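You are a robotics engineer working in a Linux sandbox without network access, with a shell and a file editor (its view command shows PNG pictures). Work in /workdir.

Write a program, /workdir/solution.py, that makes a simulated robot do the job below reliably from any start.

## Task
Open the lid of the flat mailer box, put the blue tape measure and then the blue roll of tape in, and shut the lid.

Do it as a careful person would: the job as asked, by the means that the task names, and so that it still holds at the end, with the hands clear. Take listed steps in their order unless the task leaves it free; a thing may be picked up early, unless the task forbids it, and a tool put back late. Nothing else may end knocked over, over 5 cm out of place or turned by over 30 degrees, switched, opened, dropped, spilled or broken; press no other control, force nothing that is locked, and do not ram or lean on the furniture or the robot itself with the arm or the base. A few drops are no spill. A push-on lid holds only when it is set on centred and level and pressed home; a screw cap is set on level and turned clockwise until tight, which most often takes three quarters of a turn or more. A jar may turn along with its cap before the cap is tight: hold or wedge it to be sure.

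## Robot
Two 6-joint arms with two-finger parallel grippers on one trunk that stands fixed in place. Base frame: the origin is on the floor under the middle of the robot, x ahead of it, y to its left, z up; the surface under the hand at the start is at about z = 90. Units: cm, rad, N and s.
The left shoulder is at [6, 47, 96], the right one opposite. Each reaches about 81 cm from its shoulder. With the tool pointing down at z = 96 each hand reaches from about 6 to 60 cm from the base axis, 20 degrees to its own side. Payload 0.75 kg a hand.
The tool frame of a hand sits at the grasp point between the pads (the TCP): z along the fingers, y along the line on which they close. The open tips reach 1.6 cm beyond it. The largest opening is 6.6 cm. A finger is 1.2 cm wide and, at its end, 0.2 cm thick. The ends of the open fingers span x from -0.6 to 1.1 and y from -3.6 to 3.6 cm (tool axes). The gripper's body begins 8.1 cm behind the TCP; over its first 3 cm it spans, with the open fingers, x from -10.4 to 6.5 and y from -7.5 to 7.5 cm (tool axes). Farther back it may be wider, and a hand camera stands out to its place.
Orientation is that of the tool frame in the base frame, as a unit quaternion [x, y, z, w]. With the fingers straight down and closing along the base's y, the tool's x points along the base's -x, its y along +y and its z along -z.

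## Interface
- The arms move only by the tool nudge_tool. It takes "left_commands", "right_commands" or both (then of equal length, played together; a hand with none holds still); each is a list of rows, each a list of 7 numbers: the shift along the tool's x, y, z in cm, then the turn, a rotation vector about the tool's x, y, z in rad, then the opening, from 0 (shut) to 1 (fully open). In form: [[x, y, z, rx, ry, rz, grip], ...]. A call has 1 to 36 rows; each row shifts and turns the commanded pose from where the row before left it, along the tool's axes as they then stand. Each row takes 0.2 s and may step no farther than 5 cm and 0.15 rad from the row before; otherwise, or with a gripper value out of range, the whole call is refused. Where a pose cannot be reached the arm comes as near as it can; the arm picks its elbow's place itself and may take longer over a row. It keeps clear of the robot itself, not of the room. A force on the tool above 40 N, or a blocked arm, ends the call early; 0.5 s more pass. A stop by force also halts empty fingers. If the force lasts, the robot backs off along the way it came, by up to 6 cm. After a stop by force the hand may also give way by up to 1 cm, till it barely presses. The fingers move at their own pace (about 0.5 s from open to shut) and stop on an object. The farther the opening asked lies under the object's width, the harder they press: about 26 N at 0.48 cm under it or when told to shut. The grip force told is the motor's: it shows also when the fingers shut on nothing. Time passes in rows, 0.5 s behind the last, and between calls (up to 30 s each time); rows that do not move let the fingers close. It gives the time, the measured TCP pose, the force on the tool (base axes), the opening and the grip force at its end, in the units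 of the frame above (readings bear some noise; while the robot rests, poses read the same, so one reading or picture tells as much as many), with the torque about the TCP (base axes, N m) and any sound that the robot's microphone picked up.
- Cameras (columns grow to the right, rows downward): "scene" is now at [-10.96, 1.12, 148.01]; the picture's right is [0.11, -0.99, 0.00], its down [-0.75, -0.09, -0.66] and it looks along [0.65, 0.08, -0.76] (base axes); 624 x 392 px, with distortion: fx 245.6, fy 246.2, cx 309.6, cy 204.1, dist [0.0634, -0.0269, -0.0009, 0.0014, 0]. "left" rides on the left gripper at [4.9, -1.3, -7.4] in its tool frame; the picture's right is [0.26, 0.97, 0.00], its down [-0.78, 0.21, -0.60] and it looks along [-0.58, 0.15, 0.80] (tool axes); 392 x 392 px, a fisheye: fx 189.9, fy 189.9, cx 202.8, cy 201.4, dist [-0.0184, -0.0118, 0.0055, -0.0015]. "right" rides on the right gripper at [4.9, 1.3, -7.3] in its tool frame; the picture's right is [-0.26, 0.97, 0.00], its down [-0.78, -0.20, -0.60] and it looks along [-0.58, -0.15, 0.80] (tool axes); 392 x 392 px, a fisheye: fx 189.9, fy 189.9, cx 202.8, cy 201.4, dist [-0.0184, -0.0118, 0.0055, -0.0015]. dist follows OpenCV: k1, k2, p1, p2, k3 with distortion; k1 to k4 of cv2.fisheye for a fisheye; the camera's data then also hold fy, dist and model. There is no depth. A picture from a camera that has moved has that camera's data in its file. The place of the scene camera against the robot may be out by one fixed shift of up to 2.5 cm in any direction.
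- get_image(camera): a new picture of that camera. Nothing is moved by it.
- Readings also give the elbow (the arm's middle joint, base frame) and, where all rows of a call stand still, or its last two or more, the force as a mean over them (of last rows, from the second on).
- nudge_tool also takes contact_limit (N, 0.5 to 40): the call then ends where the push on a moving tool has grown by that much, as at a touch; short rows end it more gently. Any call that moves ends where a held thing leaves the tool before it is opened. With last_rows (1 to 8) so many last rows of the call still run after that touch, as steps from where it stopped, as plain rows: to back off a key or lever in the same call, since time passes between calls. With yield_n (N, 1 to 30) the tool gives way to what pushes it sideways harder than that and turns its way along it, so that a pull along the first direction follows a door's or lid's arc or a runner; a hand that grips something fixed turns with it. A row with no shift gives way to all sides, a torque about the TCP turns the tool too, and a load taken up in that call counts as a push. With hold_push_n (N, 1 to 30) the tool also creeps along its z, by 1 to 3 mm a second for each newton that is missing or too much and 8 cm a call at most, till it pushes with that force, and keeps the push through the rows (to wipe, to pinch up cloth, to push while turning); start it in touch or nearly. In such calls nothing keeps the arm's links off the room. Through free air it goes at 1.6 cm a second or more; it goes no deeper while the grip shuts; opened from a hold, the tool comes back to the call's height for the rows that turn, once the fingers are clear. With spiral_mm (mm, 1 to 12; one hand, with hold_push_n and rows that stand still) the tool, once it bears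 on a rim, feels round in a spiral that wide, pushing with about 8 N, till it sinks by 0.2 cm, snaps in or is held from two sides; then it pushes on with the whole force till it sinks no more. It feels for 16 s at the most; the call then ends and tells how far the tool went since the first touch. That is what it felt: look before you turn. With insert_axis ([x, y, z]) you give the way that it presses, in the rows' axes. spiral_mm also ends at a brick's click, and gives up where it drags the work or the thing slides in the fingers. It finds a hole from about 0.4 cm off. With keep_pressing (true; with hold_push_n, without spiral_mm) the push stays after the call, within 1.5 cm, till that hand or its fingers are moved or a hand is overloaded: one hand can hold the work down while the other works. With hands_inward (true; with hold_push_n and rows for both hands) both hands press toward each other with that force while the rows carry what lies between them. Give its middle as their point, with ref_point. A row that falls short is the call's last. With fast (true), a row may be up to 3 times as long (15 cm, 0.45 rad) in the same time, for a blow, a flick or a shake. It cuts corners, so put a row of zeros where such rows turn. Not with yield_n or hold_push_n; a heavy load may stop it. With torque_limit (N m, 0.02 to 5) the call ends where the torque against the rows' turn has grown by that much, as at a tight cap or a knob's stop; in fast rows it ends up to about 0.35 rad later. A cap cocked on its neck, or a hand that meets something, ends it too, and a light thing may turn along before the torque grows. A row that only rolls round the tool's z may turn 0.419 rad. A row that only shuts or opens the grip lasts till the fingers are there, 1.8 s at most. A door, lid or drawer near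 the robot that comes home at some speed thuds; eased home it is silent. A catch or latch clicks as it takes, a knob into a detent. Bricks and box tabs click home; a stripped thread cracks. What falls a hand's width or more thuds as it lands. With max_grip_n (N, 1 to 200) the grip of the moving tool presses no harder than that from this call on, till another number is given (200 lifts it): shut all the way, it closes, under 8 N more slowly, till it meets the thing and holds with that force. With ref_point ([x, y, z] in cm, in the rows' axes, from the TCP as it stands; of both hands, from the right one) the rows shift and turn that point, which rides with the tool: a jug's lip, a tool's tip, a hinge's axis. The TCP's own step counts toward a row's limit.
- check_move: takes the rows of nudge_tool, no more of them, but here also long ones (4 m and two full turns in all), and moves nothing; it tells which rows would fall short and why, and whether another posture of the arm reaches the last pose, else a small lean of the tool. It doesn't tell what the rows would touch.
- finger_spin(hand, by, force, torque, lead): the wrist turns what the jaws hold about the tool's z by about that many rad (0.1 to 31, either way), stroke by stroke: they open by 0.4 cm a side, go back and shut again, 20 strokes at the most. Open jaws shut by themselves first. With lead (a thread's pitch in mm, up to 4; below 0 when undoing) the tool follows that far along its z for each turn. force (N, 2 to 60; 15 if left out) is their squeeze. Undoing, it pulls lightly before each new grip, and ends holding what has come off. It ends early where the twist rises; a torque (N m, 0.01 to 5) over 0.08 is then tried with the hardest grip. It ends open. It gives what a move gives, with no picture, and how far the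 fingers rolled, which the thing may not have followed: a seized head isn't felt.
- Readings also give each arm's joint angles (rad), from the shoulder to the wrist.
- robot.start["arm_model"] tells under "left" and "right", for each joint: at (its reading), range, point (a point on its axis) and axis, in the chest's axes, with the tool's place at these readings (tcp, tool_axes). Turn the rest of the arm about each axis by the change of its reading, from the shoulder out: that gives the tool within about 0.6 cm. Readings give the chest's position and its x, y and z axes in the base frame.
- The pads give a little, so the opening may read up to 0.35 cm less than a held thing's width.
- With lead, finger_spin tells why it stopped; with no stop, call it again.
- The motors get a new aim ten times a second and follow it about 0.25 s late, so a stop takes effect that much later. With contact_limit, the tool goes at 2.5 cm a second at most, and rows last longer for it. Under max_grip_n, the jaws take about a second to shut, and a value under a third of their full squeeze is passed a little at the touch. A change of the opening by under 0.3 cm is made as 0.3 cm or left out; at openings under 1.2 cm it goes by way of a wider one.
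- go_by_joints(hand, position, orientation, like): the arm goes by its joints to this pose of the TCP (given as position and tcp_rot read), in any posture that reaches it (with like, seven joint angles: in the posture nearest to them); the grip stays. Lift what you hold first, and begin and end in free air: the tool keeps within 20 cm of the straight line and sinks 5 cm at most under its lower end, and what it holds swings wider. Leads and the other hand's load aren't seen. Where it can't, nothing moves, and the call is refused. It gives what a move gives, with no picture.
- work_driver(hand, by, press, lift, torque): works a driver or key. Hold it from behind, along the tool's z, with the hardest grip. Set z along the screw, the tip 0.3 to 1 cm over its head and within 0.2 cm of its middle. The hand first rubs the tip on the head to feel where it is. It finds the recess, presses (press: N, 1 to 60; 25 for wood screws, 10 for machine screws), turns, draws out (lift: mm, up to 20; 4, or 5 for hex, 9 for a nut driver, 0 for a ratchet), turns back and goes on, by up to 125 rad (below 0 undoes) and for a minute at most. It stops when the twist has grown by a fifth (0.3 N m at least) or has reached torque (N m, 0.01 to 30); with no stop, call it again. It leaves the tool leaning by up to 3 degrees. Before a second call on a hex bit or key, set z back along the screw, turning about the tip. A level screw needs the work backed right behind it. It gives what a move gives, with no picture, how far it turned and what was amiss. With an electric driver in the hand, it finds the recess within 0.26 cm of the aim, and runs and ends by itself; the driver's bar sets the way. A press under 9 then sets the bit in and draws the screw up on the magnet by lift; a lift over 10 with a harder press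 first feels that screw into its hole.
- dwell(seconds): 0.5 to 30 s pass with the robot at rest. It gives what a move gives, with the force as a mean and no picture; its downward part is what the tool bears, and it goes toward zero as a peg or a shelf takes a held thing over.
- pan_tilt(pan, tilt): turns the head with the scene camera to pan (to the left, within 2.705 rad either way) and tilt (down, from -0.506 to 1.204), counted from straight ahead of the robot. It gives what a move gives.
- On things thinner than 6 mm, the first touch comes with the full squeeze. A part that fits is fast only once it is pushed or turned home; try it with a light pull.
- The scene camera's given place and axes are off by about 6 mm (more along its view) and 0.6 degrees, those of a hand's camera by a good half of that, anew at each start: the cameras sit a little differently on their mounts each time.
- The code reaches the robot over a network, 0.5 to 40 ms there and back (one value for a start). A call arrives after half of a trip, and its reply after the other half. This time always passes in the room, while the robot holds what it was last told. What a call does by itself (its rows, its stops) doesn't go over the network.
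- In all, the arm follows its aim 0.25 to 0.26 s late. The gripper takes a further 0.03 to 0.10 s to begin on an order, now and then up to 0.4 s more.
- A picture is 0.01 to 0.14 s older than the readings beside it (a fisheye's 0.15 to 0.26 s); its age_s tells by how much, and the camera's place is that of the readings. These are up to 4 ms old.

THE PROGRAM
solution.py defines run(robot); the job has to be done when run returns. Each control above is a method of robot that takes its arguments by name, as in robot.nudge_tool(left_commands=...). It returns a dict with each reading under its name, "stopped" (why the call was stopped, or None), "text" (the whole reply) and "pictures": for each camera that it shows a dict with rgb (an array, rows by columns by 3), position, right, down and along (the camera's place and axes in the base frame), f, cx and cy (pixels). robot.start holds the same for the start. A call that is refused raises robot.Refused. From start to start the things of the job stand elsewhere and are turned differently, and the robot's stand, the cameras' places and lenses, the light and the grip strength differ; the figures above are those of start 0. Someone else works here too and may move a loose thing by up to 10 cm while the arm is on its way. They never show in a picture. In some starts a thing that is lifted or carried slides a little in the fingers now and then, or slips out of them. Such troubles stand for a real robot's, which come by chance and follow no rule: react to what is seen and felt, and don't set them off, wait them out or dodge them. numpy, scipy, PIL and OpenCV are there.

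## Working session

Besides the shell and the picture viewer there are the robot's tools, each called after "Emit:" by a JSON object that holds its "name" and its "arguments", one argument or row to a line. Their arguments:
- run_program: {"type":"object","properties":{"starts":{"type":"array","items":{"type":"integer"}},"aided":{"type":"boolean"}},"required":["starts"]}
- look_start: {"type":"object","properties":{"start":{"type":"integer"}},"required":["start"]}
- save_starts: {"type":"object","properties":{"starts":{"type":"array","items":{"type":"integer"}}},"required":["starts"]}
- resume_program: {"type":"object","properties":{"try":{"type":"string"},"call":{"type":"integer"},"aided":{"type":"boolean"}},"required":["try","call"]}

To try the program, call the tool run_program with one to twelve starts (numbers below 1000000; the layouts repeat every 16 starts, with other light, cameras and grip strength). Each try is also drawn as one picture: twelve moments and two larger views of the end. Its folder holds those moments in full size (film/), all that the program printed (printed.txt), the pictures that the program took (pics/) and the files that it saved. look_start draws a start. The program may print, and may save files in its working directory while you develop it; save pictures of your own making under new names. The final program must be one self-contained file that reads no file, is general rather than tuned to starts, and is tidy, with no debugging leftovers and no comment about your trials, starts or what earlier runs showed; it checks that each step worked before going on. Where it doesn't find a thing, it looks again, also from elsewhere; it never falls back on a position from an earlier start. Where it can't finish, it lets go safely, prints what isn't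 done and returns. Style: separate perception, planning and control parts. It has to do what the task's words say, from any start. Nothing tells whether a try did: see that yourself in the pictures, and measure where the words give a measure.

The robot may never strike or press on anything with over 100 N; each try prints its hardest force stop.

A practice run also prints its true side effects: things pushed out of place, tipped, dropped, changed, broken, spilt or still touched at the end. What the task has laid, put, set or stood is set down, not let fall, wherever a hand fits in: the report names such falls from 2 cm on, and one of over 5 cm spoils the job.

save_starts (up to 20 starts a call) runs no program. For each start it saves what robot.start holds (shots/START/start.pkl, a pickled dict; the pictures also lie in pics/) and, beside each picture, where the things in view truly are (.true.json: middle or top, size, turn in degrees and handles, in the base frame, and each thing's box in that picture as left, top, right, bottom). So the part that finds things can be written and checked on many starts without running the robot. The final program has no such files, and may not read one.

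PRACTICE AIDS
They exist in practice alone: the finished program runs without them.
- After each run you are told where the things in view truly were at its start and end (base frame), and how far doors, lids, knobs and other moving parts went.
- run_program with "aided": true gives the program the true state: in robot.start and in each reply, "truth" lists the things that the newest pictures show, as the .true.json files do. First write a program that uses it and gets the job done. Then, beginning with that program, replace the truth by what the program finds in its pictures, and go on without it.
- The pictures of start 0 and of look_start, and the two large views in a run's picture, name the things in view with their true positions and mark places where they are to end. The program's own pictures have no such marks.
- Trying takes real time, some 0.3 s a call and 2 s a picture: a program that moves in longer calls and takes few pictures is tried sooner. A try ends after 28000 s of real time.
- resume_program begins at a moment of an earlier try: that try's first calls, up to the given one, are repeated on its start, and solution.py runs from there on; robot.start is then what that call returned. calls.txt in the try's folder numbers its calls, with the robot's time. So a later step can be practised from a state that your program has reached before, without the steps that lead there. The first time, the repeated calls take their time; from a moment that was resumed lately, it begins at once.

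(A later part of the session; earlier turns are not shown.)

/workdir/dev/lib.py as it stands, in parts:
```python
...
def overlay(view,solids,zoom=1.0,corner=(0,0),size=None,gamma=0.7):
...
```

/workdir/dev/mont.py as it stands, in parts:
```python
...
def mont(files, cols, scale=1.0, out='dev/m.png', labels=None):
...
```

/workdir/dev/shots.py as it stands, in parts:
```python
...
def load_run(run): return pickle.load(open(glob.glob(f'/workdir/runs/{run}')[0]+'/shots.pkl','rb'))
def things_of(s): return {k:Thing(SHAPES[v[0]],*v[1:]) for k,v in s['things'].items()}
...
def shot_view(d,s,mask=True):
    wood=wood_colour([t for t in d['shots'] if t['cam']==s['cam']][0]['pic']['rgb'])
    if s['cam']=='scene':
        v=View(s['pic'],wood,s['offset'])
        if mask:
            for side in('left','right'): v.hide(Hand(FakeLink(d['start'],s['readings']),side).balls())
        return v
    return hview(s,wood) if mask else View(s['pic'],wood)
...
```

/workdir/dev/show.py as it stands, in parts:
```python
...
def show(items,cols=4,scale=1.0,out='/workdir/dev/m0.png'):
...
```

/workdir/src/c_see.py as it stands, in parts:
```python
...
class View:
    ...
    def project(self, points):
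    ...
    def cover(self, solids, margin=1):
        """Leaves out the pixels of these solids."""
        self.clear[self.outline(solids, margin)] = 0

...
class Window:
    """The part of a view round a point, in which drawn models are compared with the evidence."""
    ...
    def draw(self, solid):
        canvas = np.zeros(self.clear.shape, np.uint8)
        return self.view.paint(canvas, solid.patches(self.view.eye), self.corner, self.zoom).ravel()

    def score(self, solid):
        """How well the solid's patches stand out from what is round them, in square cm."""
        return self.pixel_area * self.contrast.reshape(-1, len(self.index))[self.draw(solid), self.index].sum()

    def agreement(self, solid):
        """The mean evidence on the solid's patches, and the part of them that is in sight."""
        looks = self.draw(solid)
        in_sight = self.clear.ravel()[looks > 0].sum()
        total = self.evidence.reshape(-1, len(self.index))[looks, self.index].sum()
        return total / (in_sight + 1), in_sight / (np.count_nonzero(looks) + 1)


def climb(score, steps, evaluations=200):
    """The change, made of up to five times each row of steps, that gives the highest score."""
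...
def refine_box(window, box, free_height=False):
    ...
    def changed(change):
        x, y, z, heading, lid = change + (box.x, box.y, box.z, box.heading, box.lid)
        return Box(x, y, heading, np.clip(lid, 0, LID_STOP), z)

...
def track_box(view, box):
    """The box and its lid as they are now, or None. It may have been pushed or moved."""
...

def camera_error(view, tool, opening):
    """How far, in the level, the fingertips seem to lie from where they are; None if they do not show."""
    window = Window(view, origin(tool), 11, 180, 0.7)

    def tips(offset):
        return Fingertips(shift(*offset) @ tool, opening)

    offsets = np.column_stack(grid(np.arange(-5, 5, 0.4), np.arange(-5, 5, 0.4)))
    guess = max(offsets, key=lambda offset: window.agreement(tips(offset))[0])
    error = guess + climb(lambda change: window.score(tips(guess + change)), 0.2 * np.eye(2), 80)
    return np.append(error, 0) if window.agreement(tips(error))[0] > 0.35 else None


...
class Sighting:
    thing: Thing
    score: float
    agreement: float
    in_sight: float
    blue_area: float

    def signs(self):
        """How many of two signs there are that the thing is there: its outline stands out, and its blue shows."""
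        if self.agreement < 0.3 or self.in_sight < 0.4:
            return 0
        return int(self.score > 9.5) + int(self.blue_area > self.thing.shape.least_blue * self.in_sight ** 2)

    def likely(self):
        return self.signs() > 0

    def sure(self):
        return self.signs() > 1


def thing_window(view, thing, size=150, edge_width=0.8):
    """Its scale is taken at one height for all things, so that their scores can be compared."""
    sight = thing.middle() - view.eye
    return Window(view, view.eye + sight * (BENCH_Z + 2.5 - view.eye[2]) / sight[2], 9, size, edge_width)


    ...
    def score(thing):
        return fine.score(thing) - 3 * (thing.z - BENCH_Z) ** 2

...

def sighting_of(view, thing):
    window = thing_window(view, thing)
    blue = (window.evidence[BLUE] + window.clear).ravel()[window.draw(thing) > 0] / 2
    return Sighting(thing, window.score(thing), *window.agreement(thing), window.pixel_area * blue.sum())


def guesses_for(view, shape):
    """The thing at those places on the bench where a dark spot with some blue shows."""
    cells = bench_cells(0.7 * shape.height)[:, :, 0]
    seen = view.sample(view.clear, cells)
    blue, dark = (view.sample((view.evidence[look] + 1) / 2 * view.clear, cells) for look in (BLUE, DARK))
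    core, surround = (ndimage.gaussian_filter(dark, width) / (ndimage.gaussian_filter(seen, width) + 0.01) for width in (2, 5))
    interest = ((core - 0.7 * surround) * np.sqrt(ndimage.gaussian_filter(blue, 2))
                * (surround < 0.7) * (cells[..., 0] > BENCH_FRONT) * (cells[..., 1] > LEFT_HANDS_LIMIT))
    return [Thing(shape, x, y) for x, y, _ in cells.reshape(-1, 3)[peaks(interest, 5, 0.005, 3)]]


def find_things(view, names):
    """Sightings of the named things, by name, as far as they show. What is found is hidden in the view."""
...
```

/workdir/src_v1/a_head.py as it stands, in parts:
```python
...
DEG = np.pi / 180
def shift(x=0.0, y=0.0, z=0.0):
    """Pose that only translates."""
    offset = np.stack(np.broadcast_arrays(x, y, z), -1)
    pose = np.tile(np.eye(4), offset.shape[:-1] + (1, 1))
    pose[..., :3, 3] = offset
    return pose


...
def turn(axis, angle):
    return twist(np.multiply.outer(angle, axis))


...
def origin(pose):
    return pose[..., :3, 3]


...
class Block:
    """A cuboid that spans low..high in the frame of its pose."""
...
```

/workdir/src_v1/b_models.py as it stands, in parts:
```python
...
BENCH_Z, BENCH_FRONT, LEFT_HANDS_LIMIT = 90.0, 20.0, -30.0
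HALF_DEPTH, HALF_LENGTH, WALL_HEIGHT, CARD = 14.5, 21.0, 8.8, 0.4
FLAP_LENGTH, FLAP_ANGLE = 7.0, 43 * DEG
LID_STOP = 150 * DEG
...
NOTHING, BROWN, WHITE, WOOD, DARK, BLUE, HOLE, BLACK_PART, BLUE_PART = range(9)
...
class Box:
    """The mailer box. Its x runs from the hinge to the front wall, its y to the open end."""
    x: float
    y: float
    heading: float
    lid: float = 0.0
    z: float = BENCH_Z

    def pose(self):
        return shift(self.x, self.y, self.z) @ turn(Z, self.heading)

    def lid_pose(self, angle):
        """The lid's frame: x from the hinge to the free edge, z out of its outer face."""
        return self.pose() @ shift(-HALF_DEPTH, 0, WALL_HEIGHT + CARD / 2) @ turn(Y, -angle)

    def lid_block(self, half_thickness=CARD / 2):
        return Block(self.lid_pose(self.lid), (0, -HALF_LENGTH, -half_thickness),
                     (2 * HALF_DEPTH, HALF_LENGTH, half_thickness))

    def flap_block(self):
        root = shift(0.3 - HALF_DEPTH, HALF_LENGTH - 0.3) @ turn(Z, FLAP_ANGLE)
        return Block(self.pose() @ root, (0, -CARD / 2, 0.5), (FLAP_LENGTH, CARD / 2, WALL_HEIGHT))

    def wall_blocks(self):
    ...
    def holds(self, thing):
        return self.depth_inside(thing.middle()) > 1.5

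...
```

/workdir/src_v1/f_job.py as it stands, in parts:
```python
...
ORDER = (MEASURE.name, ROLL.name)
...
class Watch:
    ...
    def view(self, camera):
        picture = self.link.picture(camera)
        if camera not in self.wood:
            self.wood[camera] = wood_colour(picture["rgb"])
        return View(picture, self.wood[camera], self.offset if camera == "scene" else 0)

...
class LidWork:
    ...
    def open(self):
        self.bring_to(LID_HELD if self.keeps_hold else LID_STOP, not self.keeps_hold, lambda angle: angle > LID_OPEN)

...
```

View /workdir/dev/m0.png

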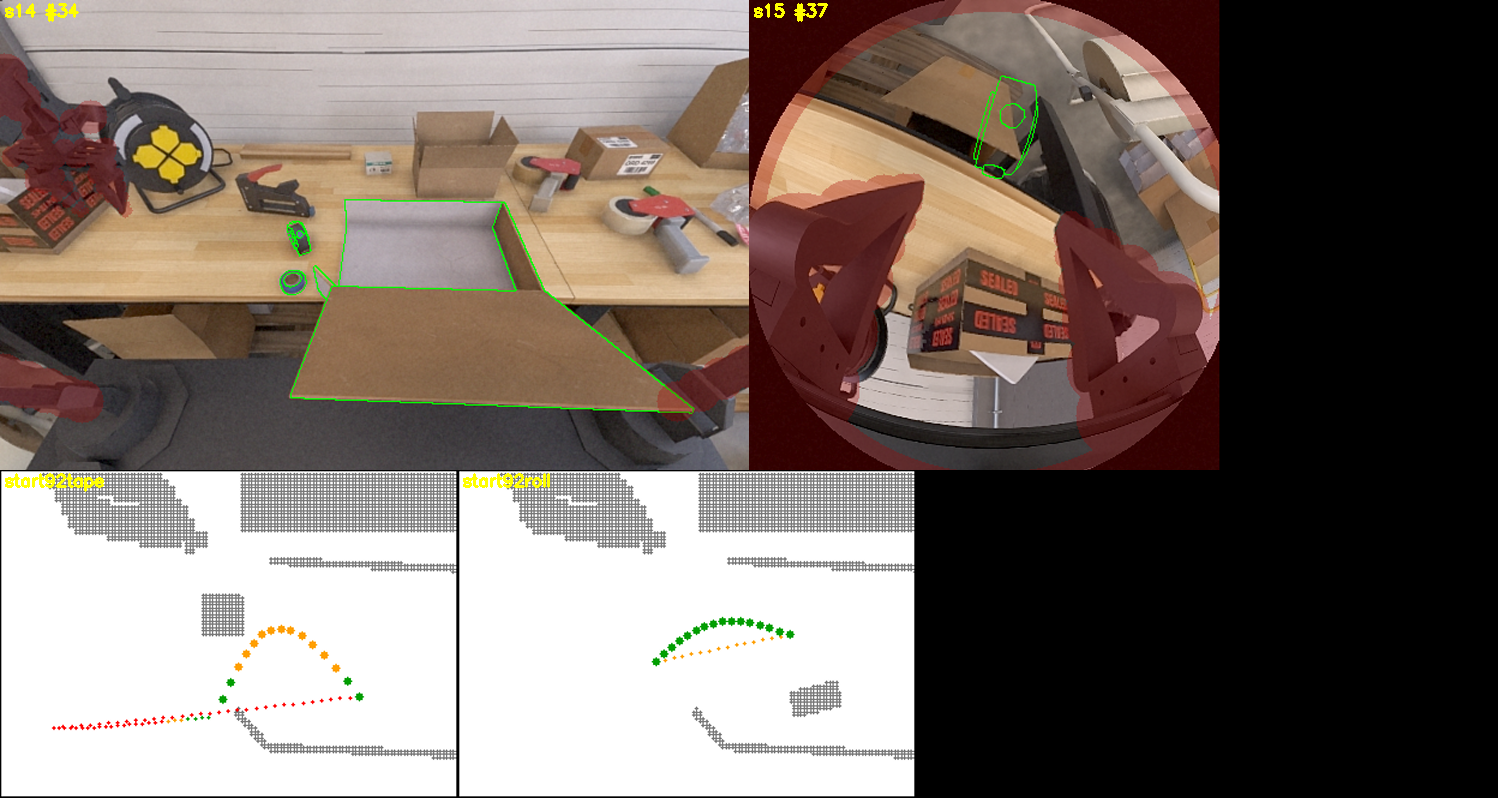

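```bash
cd /workdir; python - <<'E'
p='src/b_models.py'; s=open(p).read()
s=s.replace('''    z: float = BENCH_Z

    def pose(self):
        return shift(self.x, self.y, self.z) @ turn(Z, self.heading)
''','''    z: float = BENCH_Z
    flap: float = FLAP_ANGLE

    def pose(self):
        return shift(self.x, self.y, self.z) @ turn(Z, self.heading)
''')
s=s.replace('''    def flap_block(self):
        root = shift(0.3 - HALF_DEPTH, HALF_LENGTH - 0.3) @ turn(Z, FLAP_ANGLE)
        return Block(self.pose() @ root, (0, -CARD / 2, 0.5), (FLAP_LENGTH, CARD / 2, WALL_HEIGHT))
''','''    def flap_pose(self, angle):
        """The frame of the small flap at the open end: x from its upright crease to its tip."""
        return self.pose() @ shift(0.3 - HALF_DEPTH, HALF_LENGTH - 0.3) @ turn(Z, angle)

    def flap_block(self):
        return Block(self.flap_pose(self.flap), (0, -CARD / 2, 0.5), (FLAP_LENGTH, CARD / 2, WALL_HEIGHT))
''')
open(p,'w').write(s)
p='src/c_see.py'; s=open(p).read()
s=s.replace("return Box(x, y, heading, np.clip(lid, 0, LID_STOP), z)","return Box(x, y, heading, np.clip(lid, 0, LID_STOP), z, box.flap)")
s=s.replace('''def camera_error(''','''def fit_flap(view, box):
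    """The end flap's angle, and how many square cm of it show."""
    window = Window(view, origin(box.flap_pose(0)) + WALL_HEIGHT / 2 * Z, 12, 200, 1.0)
    box = max((replace(box, flap=angle) for angle in np.arange(0, 121, 4) * DEG), key=window.score)

    def changed(change):
        return replace(box, x=box.x + change[0], y=box.y + change[1], flap=box.flap + change[2])

    box = changed(climb(lambda change: window.score(changed(change)), np.diag([0.15, 0.15, 2 * DEG]), 120))
    return box.flap, window.score(box) - window.score(replace(box, flap=FLAP_ANGLE))


def camera_error(''')
open(p,'w').write(s)
E
cd dev; cat > t_flap.py <<'E'
from shots import *
ims=[];lab=[]
for f in sorted(glob.glob('/workdir/runs/01[89]_*/shots.pkl')+glob.glob('/workdir/runs/02*/shots.pkl'))[int(sys.argv[1])::2]:
    run=f.split('/')[-2]; d=load_run(run); out=[]
    idx=[i for i,s in enumerate(d['shots']) if s['tag']=='survey'][1:]+[len(d['shots'])-1]
    for i in idx:
        s=d['shots'][i]; v=shot_view(d,s); b=track_box(v,Box(**s['box'])); t=s['truth'].get('white-lined mailer box end flap')
        v.cover([x for x in things_of(s).values() if not b.holds(x)],margin=2)
        a,g=fit_flap(v,b); out.append('%3.0f/%3.0f(%.0f,l%.0f)'%(a/DEG,t['now'] if t else -1,g,b.lid/DEG))
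    print(run,'A' if np.cos(b.heading)<0 else 'B',*out)
E
(python t_flap.py 0 > a.txt & python t_flap.py 1 > b.txt; wait); sort -k2,2 -k1,1 a.txt b.txt
python - <<'E'
from shots import *
d=load_run('020_start82'); s=d['shots'][14]; v=shot_view(d,s)
for k,f in find_things(v,ORDER).items(): print(k,round(f.thing.x,1),round(f.thing.y,1),f.score,f.agreement,f.in_sight,f.blue_area)
E
```

```text
018_start64 A  38/ 43(1,l0)  44/ 43(0,l101)  44/ 43(0,l102)  39/ 43(1,l0)
018_start67 A  39/ 43(0,l0)  52/ 43(0,l99)  52/ 43(1,l100)  39/ 43(0,l0)
018_start72 A  39/ 43(1,l0)  48/ 43(-0,l102)  46/ 43(0,l112)  45/ 43(0,l113)  38/ 43(1,l0)
019_start84 A  42/ 43(0,l1)  44/ 43(0,l101)  43/ 43(0,l102)  38/ 43(1,l0)
019_start86 A  42/ 43(0,l0)  47/ 43(1,l102)  46/ 43(1,l102)  43/ 43(-0,l0)
019_start87 A  39/ 43(0,l0)  42/ 43(0,l106)  42/ 43(0,l108)  36/ 43(0,l0)
020_start83 A  43/ 43(0,l0)  51/ 43(1,l100)  50/ 43(1,l101)  43/ 43(0,l0)
020_start91 A  41/ 43(0,l0)  44/ 43(0,l104)  43/ 43(0,l109)  40/ 43(1,l0)
018_start65 B  43/ 43(0,l0)  43/ 43(0,l150)  43/ 43(0,l150)  59/ 58(10,l0)
018_start66 B  42/ 43(0,l0)  42/ 43(0,l150)  43/ 43(0,l150)  44/ 43(0,l150)  42/ 43(0,l1)
018_start76 B  54/ 43(0,l0)  51/ 43(0,l150)  42/ 43(0,l150)  42/ 43(0,l0)
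018_start78 B  41/ 43(0,l0)  41/ 43(0,l150)  43/ 43(0,l150)  41/ 43(0,l1)
018_start79 B  44/ 43(0,l0)  43/ 43(0,l150)  43/ 43(0,l150)  44/ 43(0,l0)
019_start65 B  43/ 43(0,l0)  43/ 43(0,l149)  43/ 43(0,l150)  44/ 43(0,l1)
019_start81 B  43/ 43(0,l0)  44/ 43(0,l150)  43/ 43(0,l150)  43/ 43(0,l0)
019_start85 B  42/ 43(0,l0)  43/ 43(0,l150)  43/ 43(0,l150)  42/ 43(0,l0)
019_start89 B  45/ 43(1,l0)  44/ 43(0,l150)  44/ 43(0,l150)  80/ 77(13,l150) 118/120(14,l150) 116/120(12,l150) 118/120(18,l0)
019_start90 B  44/ 43(0,l0)  43/ 43(0,l150)  42/ 43(0,l150)  44/ 43(0,l0)
020_start82 B  42/ 43(0,l0)  42/ 43(0,l150)  41/ 43(0,l150)  42/ 43(0,l150)  41/ 43(0,l0)
020_start89 B  44/ 43(1,l0)  44/ 43(0,l150)  43/ 43(0,l150)  44/ 43(0,l150)  44/ 43(0,l0)
020_start92 B  52/ 43(1,l0)  47/ 41(0,l149)  15/ 17(2,l150)   1/ 17(4,l0)
020_start93 B  44/ 43(0,l0)  43/ 43(0,l150)  43/ 43(-0,l150)  43/ 43(0,l0)
020_start94 B  46/ 43(1,l0)  46/ 43(0,l150)  45/ 43(0,l150)  47/ 43(1,l0)
020_start95 B  43/ 43(0,l0)  44/ 43(0,l150)  43/ 43(0,l150)  43/ 43(-0,l150)  44/ 43(0,l0)
roll of tape 33.4 20.1 25.832899687500007 1.135954 0.9992553983618764 9.404853046875003
tape measure 22.0 71.4 27.646256812499995 0.79519904 0.9740471459537572 0.403658279296875
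```

```bash
cd /workdir/dev; python - <<'E'
from shots import *
d=load_run('020_start82'); s=d['shots'][14]; v=shot_view(d,s)
t=find_things(shot_view(d,s),ORDER)['tape measure'].thing
im=overlay(v,[t],5,(0,170),(700,600),gamma=0.6)
ev=cv2.warpAffine(np.clip((v.evidence[DARK]+1)*127,0,255).astype(np.uint8),np.array([[5.,0,0],[0,5,-850]]),(700,600))
cv2.imwrite('m0.png',cv2.resize(np.hstack([im,cv2.cvtColor(ev,cv2.COLOR_GRAY2BGR)]),None,fx=.7,fy=.7))
E
```

```text
(no output)
```

View /workdir/dev/m0.png

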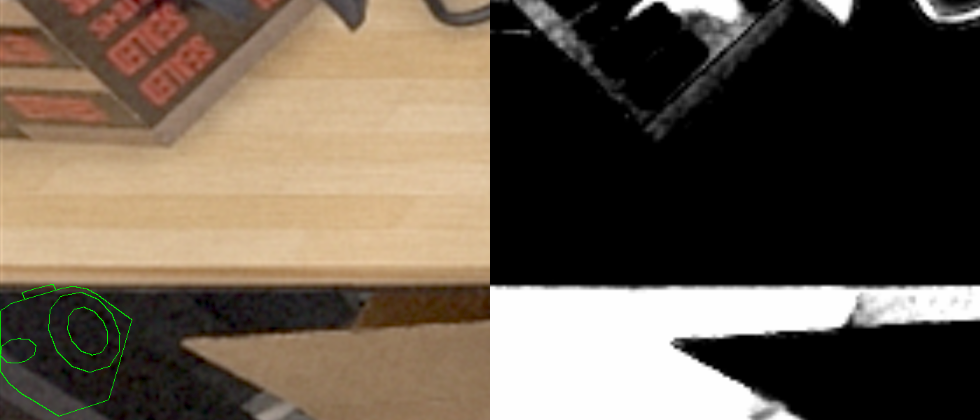

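```bash
cd /workdir; python - <<'E'
p='src/c_see.py'; s=open(p).read()
s=s.replace('''    in_sight: float
    blue_area: float
''','''    in_sight: float
    blue_area: float
    dark_around: float
''')
s=s.replace("if self.agreement < 0.3 or self.in_sight < 0.4:","if self.agreement < 0.3 or self.in_sight < 0.4 or self.dark_around > 0.5:")
old=s[s.index('def sighting_of('):s.index('def guesses_for(')]
new='''def sighting_of(view, thing):
    window = thing_window(view, thing)
    inside = ndimage.binary_fill_holes(window.draw(thing).reshape(window.clear.shape))
    around = ndimage.binary_dilation(inside, iterations=14) & ~ndimage.binary_dilation(inside, iterations=5)
    blue, dark = (window.evidence[[BLUE, DARK]] + window.clear) / 2
    return Sighting(thing, window.score(thing), *window.agreement(thing), window.pixel_area * blue[inside].sum(),
                    dark[around].sum() / (window.clear[around].sum() + 1))


'''
s=s.replace(old,new); open(p,'w').write(s)
E
cd dev; cat t_scene.py | head -40; cat > t_ring.py <<'E'
from shots import *
R={}
for f in sorted(glob.glob('/workdir/runs/01[689]_*/shots.pkl')+glob.glob('/workdir/runs/02*/shots.pkl'))[int(sys.argv[1])::2]:
    run=f.split('/')[-2]; d=load_run(run)
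    for i,s in enumerate(d['shots'][:-1]):
        if s['tag'] in('survey','look_closely'):
            n=d['shots'][i+1]; before=things_of(s)
            for k,t in things_of(n).items():
                if k in s['packed'] or (s['tag']=='look_closely' and k in before and before[k].x==t.x): continue
                v=shot_view(d,s); g=sighting_of(v,t); R.setdefault((s['cam'],k),[]).append((round(float(g.dark_around),2),round(float(g.blue_area),2),run[4:],i))
for k,r in R.items(): print(k,len(r),sorted(r)[-4:],'blue',sorted(r,key=lambda e:e[1])[:3])
E
(python t_ring.py 0 > a.txt & python t_ring.py 1 > b.txt; wait); cat a.txt b.txt
```

```text
"""find_things on the saved start pictures, for variants of the evidence."""
from shots import *
import lib, multiprocessing as mp, os
from t_bench import variant
def mk(st,off):
    pic=st['pictures']['scene']; v=View(pic,wood_colour(pic['rgb']),off)
    for side in('left','right'): v.hide(Hand(FakeLink(st,st),side).balls())
    return v
def offset(i):
    st=load(i); tb=tbox(tdict(truth(i,'scene'))); b=find_shut_box(mk(st,0)); return np.array([tb.x-b.x,tb.y-b.y,90-b.z])
N=sorted(int(p.split('/')[-1]) for p in glob.glob('/workdir/shots/*') if p.split('/')[-1].isdigit())
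OFF=pickle.load(open('off.pkl','rb')) if os.path.exists('off.pkl') else {}
def one(a):
    i,var=a
    if var: lib.classify=variant(*var)
    F=find_things(mk(load(i),OFF[i]),ORDER); out=[]
    for n,th in tthings(tdict(truth(i,'scene'))).items():
        if n in F:
            s=F[n]; f=s.thing
            out.append([f.shape is th.shape,f.x-th.x,f.y-th.y,wrap(2*(f.yaw-th.yaw))/2/DEG if th.shape is MEASURE else 0,s.score,s.agreement,s.blue_area])
        else: out.append([np.nan]*7)
    return out
if __name__=='__main__':
    new=[i for i in N if i not in OFF]
    with mp.Pool(2) as p: OFF.update(zip(new,p.map(offset,new)))
    pickle.dump(OFF,open('off.pkl','wb'))
    for var in eval(sys.argv[1]):
        with mp.Pool(2) as p: R=np.array(p.map(one,[(i,var) for i in N]),float)
        print('variant',var)
        for k in range(2):
            r=R[:,k]; ok=r[:,0]==1
            print(' ',ORDER[k],'missing',[N[j] for j in np.flatnonzero(np.isnan(r[:,0]))],'wrong',[N[j] for j in np.flatnonzero(r[:,0]==0)],'rms',np.sqrt((r[ok,1:4]**2).mean(0)),'max',np.abs(r[ok,1:4]).max(0),'min',r[ok,4:].min(0))
('scene', 'tape measure') 48 [(0.13, 12.12, 'start83', 13), (0.17, 4.94, 'start90', 1), (0.18, 4.87, 'start90', 14), (0.18, 4.97, 'start90', 4)] blue [(0.01, 0.96, 'start46', 4), (0.01, 1.0, 'start46', 1), (0.01, 1.01, 'start46', 14)]
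('scene', 'roll of tape') 62 [(0.1, 10.27, 'start81', 1), (0.1, 10.32, 'start81', 4), (0.1, 10.95, 'start81', 14), (0.12, 11.18, 'start61', 31)] blue [(0.0, 4.53, 'start76', 4), (0.0, 4.54, 'start76', 1), (0.0, 6.55, 'start76', 14)]
('left', 'tape measure') 52 [(0.55, 2.82, 'start61', 21), (0.59, 3.33, 'start61', 23), (0.71, 6.23, 'start65', 19), (0.73, 2.92, 'start36', 22)] blue [(0.0, 1.15, 'start93', 15), (0.05, 1.2, 'start93', 16), (0.36, 1.52, 'start76', 15)]
('left', 'roll of tape') 57 [(0.41, 8.89, 'start83', 23), (0.43, 8.37, 'start95', 29), (0.46, 9.18, 'start87', 24), (0.46, 10.49, 'start67', 24)] blue [(0.08, 4.13, 'start46', 27), (0.09, 6.31, 'start81', 22), (0.02, 6.63, 'start76', 22)]
('scene', 'tape measure') 47 [(0.25, 1.44, 'start86', 13), (0.25, 1.56, 'start86', 4), (0.28, 11.79, 'start48', 18), (0.74, 0.41, 'start82', 14)] blue [(0.74, 0.41, 'start82', 14), (0.01, 1.22, 'start78', 1), (0.01, 1.29, 'start78', 14)]
('scene', 'roll of tape') 63 [(0.09, 10.12, 'start65', 14), (0.22, 12.77, 'start48', 29), (0.24, 4.34, 'start37', 4), (0.24, 4.98, 'start37', 14)] blue [(0.24, 4.34, 'start37', 4), (0.24, 4.98, 'start37', 14), (0.0, 6.85, 'start78', 1)]
('left', 'tape measure') 50 [(0.63, 3.26, 'start94', 18), (0.65, 2.91, 'start78', 18), (0.68, 3.19, 'start84', 17), (0.73, 2.53, 'start72', 17)] blue [(0.0, 1.64, 'start72', 14), (0.01, 1.79, 'start89', 15), (0.05, 1.81, 'start72', 15)]
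('left', 'roll of tape') 59 [(0.46, 8.27, 'start48', 31), (0.47, 8.56, 'start86', 23), (0.47, 10.76, 'start66', 29), (0.52, 9.38, 'start82', 27)] blue [(0.12, 3.46, 'start78', 22), (0.07, 4.48, 'start94', 22), (0.08, 5.41, 'start72', 26)]
```

```bash
cd /workdir; python - <<'E'
p='src/c_see.py'; s=open(p).read()
s=s.replace('''                    dark[around].sum() / (window.clear[around].sum() + 1))''','''                    0 if view.on_hand else dark[around].sum() / (window.clear[around].sum() + 1))''')
open(p,'w').write(s)
E
cd dev; python - <<'E'
from shots import *
ims=[];lab=[]
for run,i in(('020_start92',14),('020_start92',20),('020_start92',-1),('018_start76',-1),('020_start94',-1),('020_start93',-1),('020_start93',14),('019_start89',25)):
    d=load_run(run); s=d['shots'][i]; v=shot_view(d,s); b=track_box(v,Box(**s['box'])); c=v.project(origin(b.flap_pose(0))+4*Z)-35
    im=overlay(v,[b],4,c,(280,280),gamma=1); m=cv2.warpAffine(v.clear,np.column_stack([np.eye(2),-c])*4,(280,280)); im[m==0]//=2
    ims.append(im); lab.append(run[4:]+' %d'%i)
mont(ims,4,1,'/workdir/dev/m0.png',lab)
E
```

```text
(no output)
```

View /workdir/dev/m0.png

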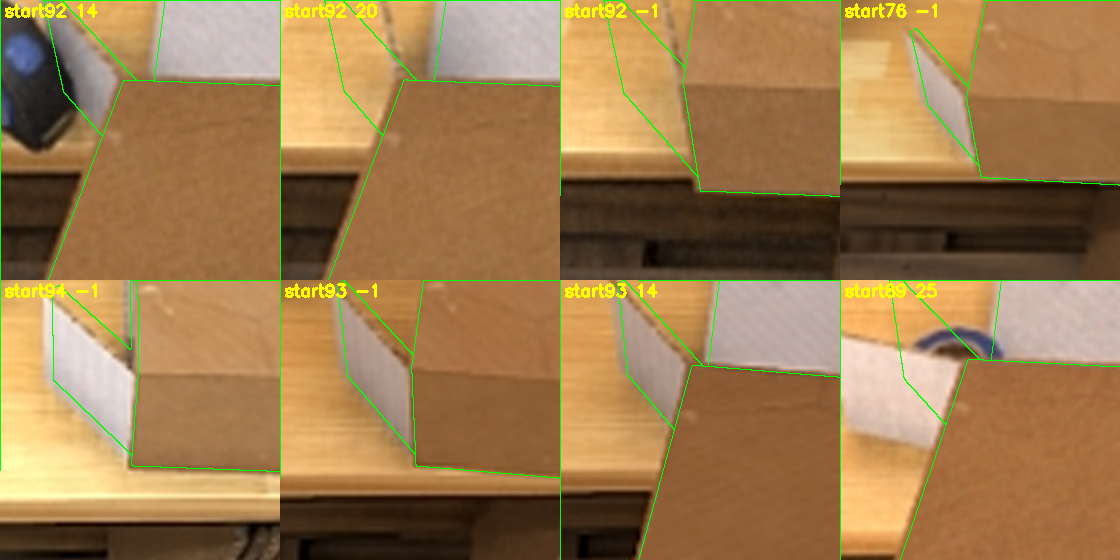

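```bash
cd /workdir && ls && wc -l src/*.py && cat build.sh && cat src/a_head.py src/b_models.py
```

```text
build.sh
dev
pics
runs
shots
solution.py
src
src_v0
src_v1
start0
  112 src/a_head.py
  213 src/b_models.py
  361 src/c_see.py
  425 src/d_plan.py
  133 src/e_control.py
  346 src/f_job.py
 1590 total
#!/bin/bash
# usage: build.sh [dev]
cd /workdir; cat src/*.py > solution.py; [ "$1" = dev ] && cat dev/log.py >> solution.py; python -c "import ast;ast.parse(open('solution.py').read())" && wc -l solution.py
"""Open the flat mailer box, put the tape measure and then the roll of tape in, and shut it.

The box has no wall at one end. A hand slides its open fingers round the lid's edge there, like a
fork, and swings the lid. If the other hand does the packing, the first one keeps the lid up;
otherwise it lays the lid right back and takes it up again afterwards.

Parts: geometry, models, perception, planning, control, the job.
Lengths are in cm, angles in rad; a pose is a 4 x 4 matrix, and most functions take stacks of them.
"""
import itertools
from dataclasses import dataclass, field, replace

import cv2
import numpy as np
from scipy import ndimage, optimize
from scipy.spatial.transform import Rotation

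# ======================================================================================
# Geometry
# ======================================================================================

X, Y, Z = np.eye(3)
DEG = np.pi / 180


def shift(x=0.0, y=0.0, z=0.0):
    """Pose that only translates."""
    offset = np.stack(np.broadcast_arrays(x, y, z), -1)
    pose = np.tile(np.eye(4), offset.shape[:-1] + (1, 1))
    pose[..., :3, 3] = offset
    return pose


def twist(vector):
    """Pose that only rotates, by a rotation vector."""
    vector = np.asarray(vector, float)
    pose = np.tile(np.eye(4), vector.shape[:-1] + (1, 1))
    matrices = Rotation.from_rotvec(vector.reshape(-1, 3)).as_matrix()
    pose[..., :3, :3] = matrices.reshape(vector.shape[:-1] + (3, 3))
    return pose


def turn(axis, angle):
    return twist(np.multiply.outer(angle, axis))


def rotation_vector(pose):
    return Rotation.from_matrix(pose[..., :3, :3]).as_rotvec()


def origin(pose):
    return pose[..., :3, 3]


def transform(pose, points):
    """Points (n, 3) given in the pose's frame, as (..., n, 3) in the outer frame."""
    return points @ np.swapaxes(pose[..., :3, :3], -1, -2) + pose[..., None, :3, 3]


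def to_local(pose, points):
    return (points - origin(pose)) @ pose[:3, :3]


def length(vectors):
    return np.linalg.norm(vectors, axis=-1)


def unit(vectors):
    return vectors / np.maximum(length(vectors), 1e-9)[..., None]


def dot(a, b):
    return np.sum(a * b, -1)


def wrap(angle):
    return (angle + np.pi) % (2 * np.pi) - np.pi


def ramp(values, zero, one):
    """0 at zero, 1 at one, and no more or less beyond them."""
    return np.clip((values - zero) / (one - zero), 0, 1)


def grid(*axes):
    """All combinations of the values, as one flat array for each axis."""
    return [a.ravel() for a in np.meshgrid(*axes, indexing="ij")]


DOWN = turn(Y, np.pi)


@dataclass
class Block:
    """A cuboid that spans low..high in the frame of its pose."""
    pose: np.ndarray
    low: tuple
    high: tuple

    def distance(self, points):
        local = to_local(self.pose, points)
        beyond = np.maximum(np.array(self.low) - local, local - np.array(self.high))
        return length(np.maximum(beyond, 0)) + np.minimum(beyond.max(-1), 0)

    def corners(self):
        return transform(self.pose, np.array(list(itertools.product(*zip(self.low, self.high)))))


class Trouble(Exception):
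    """A step cannot be done."""


# ======================================================================================
# Models of the box, the things and the hand
# ======================================================================================

BENCH_Z, BENCH_FRONT, LEFT_HANDS_LIMIT = 90.0, 20.0, -30.0
HALF_DEPTH, HALF_LENGTH, WALL_HEIGHT, CARD = 14.5, 21.0, 8.8, 0.4
FLAP_LENGTH, FLAP_ANGLE = 7.0, 43 * DEG
LID_STOP = 150 * DEG

# What a surface looks like. DARK is black or blue, a HOLE is anything but blue.
NOTHING, BROWN, WHITE, WOOD, DARK, BLUE, HOLE, BLACK_PART, BLUE_PART = range(9)


def cuboid(xs, ys, zs):
    return np.column_stack(grid(xs, ys, zs)).astype(float)


@dataclass
class Box:
    """The mailer box. Its x runs from the hinge to the front wall, its y to the open end."""
    x: float
    y: float
    heading: float
    lid: float = 0.0
    z: float = BENCH_Z
    flap: float = FLAP_ANGLE

    def pose(self):
        return shift(self.x, self.y, self.z) @ turn(Z, self.heading)

    def lid_pose(self, angle):
        """The lid's frame: x from the hinge to the free edge, z out of its outer face."""
        return self.pose() @ shift(-HALF_DEPTH, 0, WALL_HEIGHT + CARD / 2) @ turn(Y, -angle)

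    def lid_block(self, half_thickness=CARD / 2):
        return Block(self.lid_pose(self.lid), (0, -HALF_LENGTH, -half_thickness),
                     (2 * HALF_DEPTH, HALF_LENGTH, half_thickness))

    def flap_pose(self, angle):
        """The frame of the small flap at the open end: x from its upright crease to its tip."""
        return self.pose() @ shift(0.3 - HALF_DEPTH, HALF_LENGTH - 0.3) @ turn(Z, angle)

    def flap_block(self):
        return Block(self.flap_pose(self.flap), (0, -CARD / 2, 0.5), (FLAP_LENGTH, CARD / 2, WALL_HEIGHT))

    def wall_blocks(self):
        """Hinge wall, front wall and the closed end."""
        d, l, h, pose = HALF_DEPTH, HALF_LENGTH, WALL_HEIGHT, self.pose()
        return [Block(pose, (-d, -l, 0), (CARD - d, l, h)), Block(pose, (d - CARD, -l, 0), (d, l, h)),
                Block(pose, (-d, -l, 0), (d, CARD - l, h))]

    def depth_inside(self, points):
        """How far points lie inside the outline of the box, seen from above."""
        local = np.abs(to_local(self.pose(), points))
        return np.minimum(HALF_DEPTH - local[..., 0], HALF_LENGTH - local[..., 1])

    def holds(self, thing):
        return self.depth_inside(thing.middle()) > 1.5

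    def is_near(self, other):
        return (np.hypot(self.x - other.x, self.y - other.y) < 2.5 and abs(self.heading - other.heading) < 6 * DEG
                and abs(self.lid - other.lid) < 10 * DEG)

    def patches(self, eye):
        """Convex patches (points, look) as an eye above the box sees them, from back to front."""
        pose = self.pose()
        x, y, _ = to_local(pose, eye)
        walls = list(zip(self.wall_blocks(), (x < -HALF_DEPTH, x > HALF_DEPTH, y < -HALF_LENGTH), (WHITE, WHITE, BROWN)))
        floor = cuboid((-HALF_DEPTH, HALF_DEPTH), (-HALF_LENGTH, HALF_LENGTH), (CARD,))
        return ([(transform(pose, floor), WHITE)]
                + [(wall.corners(), lining) for wall, from_outside, lining in walls if not from_outside]
                + [(self.flap_block().corners(), WHITE)]
                + [(wall.corners(), BROWN) for wall, from_outside, _ in walls if from_outside]
                + [(self.lid_block().corners(), BROWN)])


@dataclass(frozen=True, eq=False)
class Shape:
    """A thing in one way of resting: what it looks like, and how it is to be gripped."""
    name: str
    faces: tuple          # (points, look, normal) from back to front; with a normal, seen from that side only
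    hull: np.ndarray
    yaws: np.ndarray      # the yaws at which it looks different
    least_blue: float     # square cm of blue that show from any side
    width: float          # between the fingers
    grip_yaws: tuple
    grip_shifts: tuple    # of the fingers from its middle
    grip_middle: float    # the y midway between the places that they press on
    tip_height: float     # of the fingertips over its foot
    run_in: float         # the fingers come down this far short of their place, and slide in from there
    openings: tuple

    @property
    def height(self):
        return self.hull[:, 2].max()


def arc(radius, count, end=2 * np.pi):
    angles = np.linspace(0, end, count, endpoint=end < 2 * np.pi)
    return radius * np.column_stack([np.cos(angles), np.sin(angles)])


def prism(outline, *levels):
    return np.array([(x, y, z) for z in levels for x, y in outline])


def placed(faces, pose):
    return tuple((transform(pose, points), look, None if normal is None else pose[:3, :3] @ normal)
                 for points, look, normal in faces)


def roll_body(pose):
    """Faces and hull of the roll: a blue ring round a card core."""
    hull = prism(arc(2.75, 16), -0.95, 0.95)
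    holes = [(prism(arc(1.9, 16), 0.95 * side), HOLE, side * Z) for side in (-1, 1)]
    return placed([(hull, BLUE_PART, None), *holes], pose), transform(pose, hull)


def measure_body(pose):
    """Faces and hull of the tape measure: a black D with blue side discs and, on either shoulder, a blue button."""
    outline = np.vstack([arc(3.5, 11, np.pi) - (0, 0.2), [(-3.5, -3.35), (3.5, -3.35)]])
    disc, label = (arc(radius, 12) + (0, 0.1) for radius in (2.8, 1.7))
    back, front = [(prism(disc, -1.7, 1.7), BLUE_PART, None)], []
    for side in (-1, 1):
        shoulder = shift(0, -0.2) @ turn(Z, side * 42 * DEG) @ turn(X, -np.pi / 2)
        button = transform(shoulder, prism(arc(0.75, 8), 3.4, 3.95))
        back.append((button, BLUE_PART, None))
        front += [(button, BLUE_PART, shoulder[:3, 2]), (prism(disc, 1.4 * side, 1.7 * side), BLUE_PART, side * Z),
                  (prism(label, 1.7 * side), NOTHING, side * Z)]
    faces = back + [(prism(outline, -1.4, 1.4), BLACK_PART, None)] + front
    return placed(faces, pose), transform(pose, prism(outline, -1.65, 1.65))


EIGHTHS = np.arange(-4, 4) * np.pi / 8
ROLL = Shape("roll of tape", *roll_body(shift(z=0.95)), yaws=np.zeros(1), least_blue=2.0, width=5.5,
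             grip_yaws=np.arange(24) * 15 * DEG, grip_shifts=(0.0,), grip_middle=0, tip_height=0.45, run_in=2.2, openings=(6.6,))
MEASURE = Shape("tape measure", *measure_body(shift(z=3.35) @ turn(X, np.pi / 2)), yaws=EIGHTHS, least_blue=0.4,
                width=3.25, grip_yaws=(0, np.pi), grip_shifts=(0, -1, 1), grip_middle=0, tip_height=3.1, run_in=0, openings=(6.6, 5.4))
MEASURE_LYING = Shape("tape measure", *measure_body(shift(z=1.65)), yaws=2 * EIGHTHS, least_blue=2.5,
                      width=6.0, grip_yaws=(0, np.pi), grip_shifts=(-2.6,), grip_middle=-0.45, tip_height=0.6, run_in=1.8, openings=(6.6,))
SHAPES = (MEASURE, MEASURE_LYING, ROLL)


@dataclass
class Thing:
    shape: Shape
    x: float
    y: float
    yaw: float = 0.0
    z: float = BENCH_Z

    @classmethod
    def at(cls, shape, pose):
        return cls(shape, pose[0, 3], pose[1, 3], np.arctan2(pose[1, 0], pose[0, 0]), pose[2, 3])

    def pose(self):
        return shift(self.x, self.y, self.z) @ turn(Z, self.yaw)

    def middle(self):
        return np.array([self.x, self.y, self.z + self.shape.height / 2])

    def block(self):
        return Block(self.pose(), self.shape.hull.min(0), self.shape.hull.max(0))

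    def is_near(self, other):
        return (self.shape is other.shape and np.hypot(self.x - other.x, self.y - other.y) < 1.6
                and abs(wrap(self.yaw - other.yaw)) < 15 * DEG)

    def patches(self, eye):
        return [(points, look) for points, look, normal in placed(self.shape.faces, self.pose())
                if normal is None or dot(normal, eye - points[0]) > 0]


FULL_OPENING, TIP_REACH, TIP_HALF_WIDTH, PAD_MIDDLE = 6.6, 1.6, 0.85, 0.25
FINGER_SECTIONS = ((1.25, 0.5, 0.35), (0.2, 0.75, 0.45), (-1.3, 1.0, 0.65), (-3.0, 1.25, 0.9),
                   (-5.0, 1.55, 1.2), (-7.0, 1.5, 1.3))
BODY_BALLS = np.array([(x, y, -9.7, 1.8) for x in (-0.8, 1.1) for y in (-6, -3, 0, 3, 6)]
                      + [(5.2, y, -7.9, 1.4) for y in (-1.3, 1.3)]
                      + [(-8.7, 0, -11.3, 3.1), (-5, 0, -12, 2.2), (3.3, 0, -9, 1.6),
                         (0, 0, -13.5, 3.2), (0, 0, -17, 3.5)])


def finger_balls(opening):
    """Balls (x, y, z, radius) in the tool frame that cover both fingers."""
    return np.array([(PAD_MIDDLE + k * spread, side * (opening / 2 + radius), z, radius)
                     for z, spread, radius in FINGER_SECTIONS for k in (-1, 0, 1) for side in (-1, 1)])


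def hand_balls(opening):
    return np.vstack([finger_balls(opening), BODY_BALLS])


def placed_balls(pose, balls):
    return np.column_stack([transform(pose, balls[:, :3]), balls[:, 3]])


@dataclass
class Fingertips:
    """The ends of both fingers, each with a rim of the brown lid that shows round it."""
    pose: np.ndarray
    opening: float

    def patches(self, eye):
        def section(side, z, half_width, thickness, rim=0.0):
            return cuboid((PAD_MIDDLE - half_width - rim, PAD_MIDDLE + half_width + rim),
                          (side * (self.opening / 2 - rim), side * (self.opening / 2 + thickness + rim)), (z,))

        rims = [(np.vstack([section(side, TIP_REACH + 1.5, 0.3, 0.15, 0.6), section(side, -0.3, 0.9, 0.7, 0.6)]), BROWN)
                for side in (-1, 1)]
        tips = [(np.vstack([section(side, TIP_REACH, 0.3, 0.15), section(side, -2.5, 1.6, 1.4)]), DARK) for side in (-1, 1)]
        return [(transform(self.pose, points), look) for points, look in rims + tips]
```

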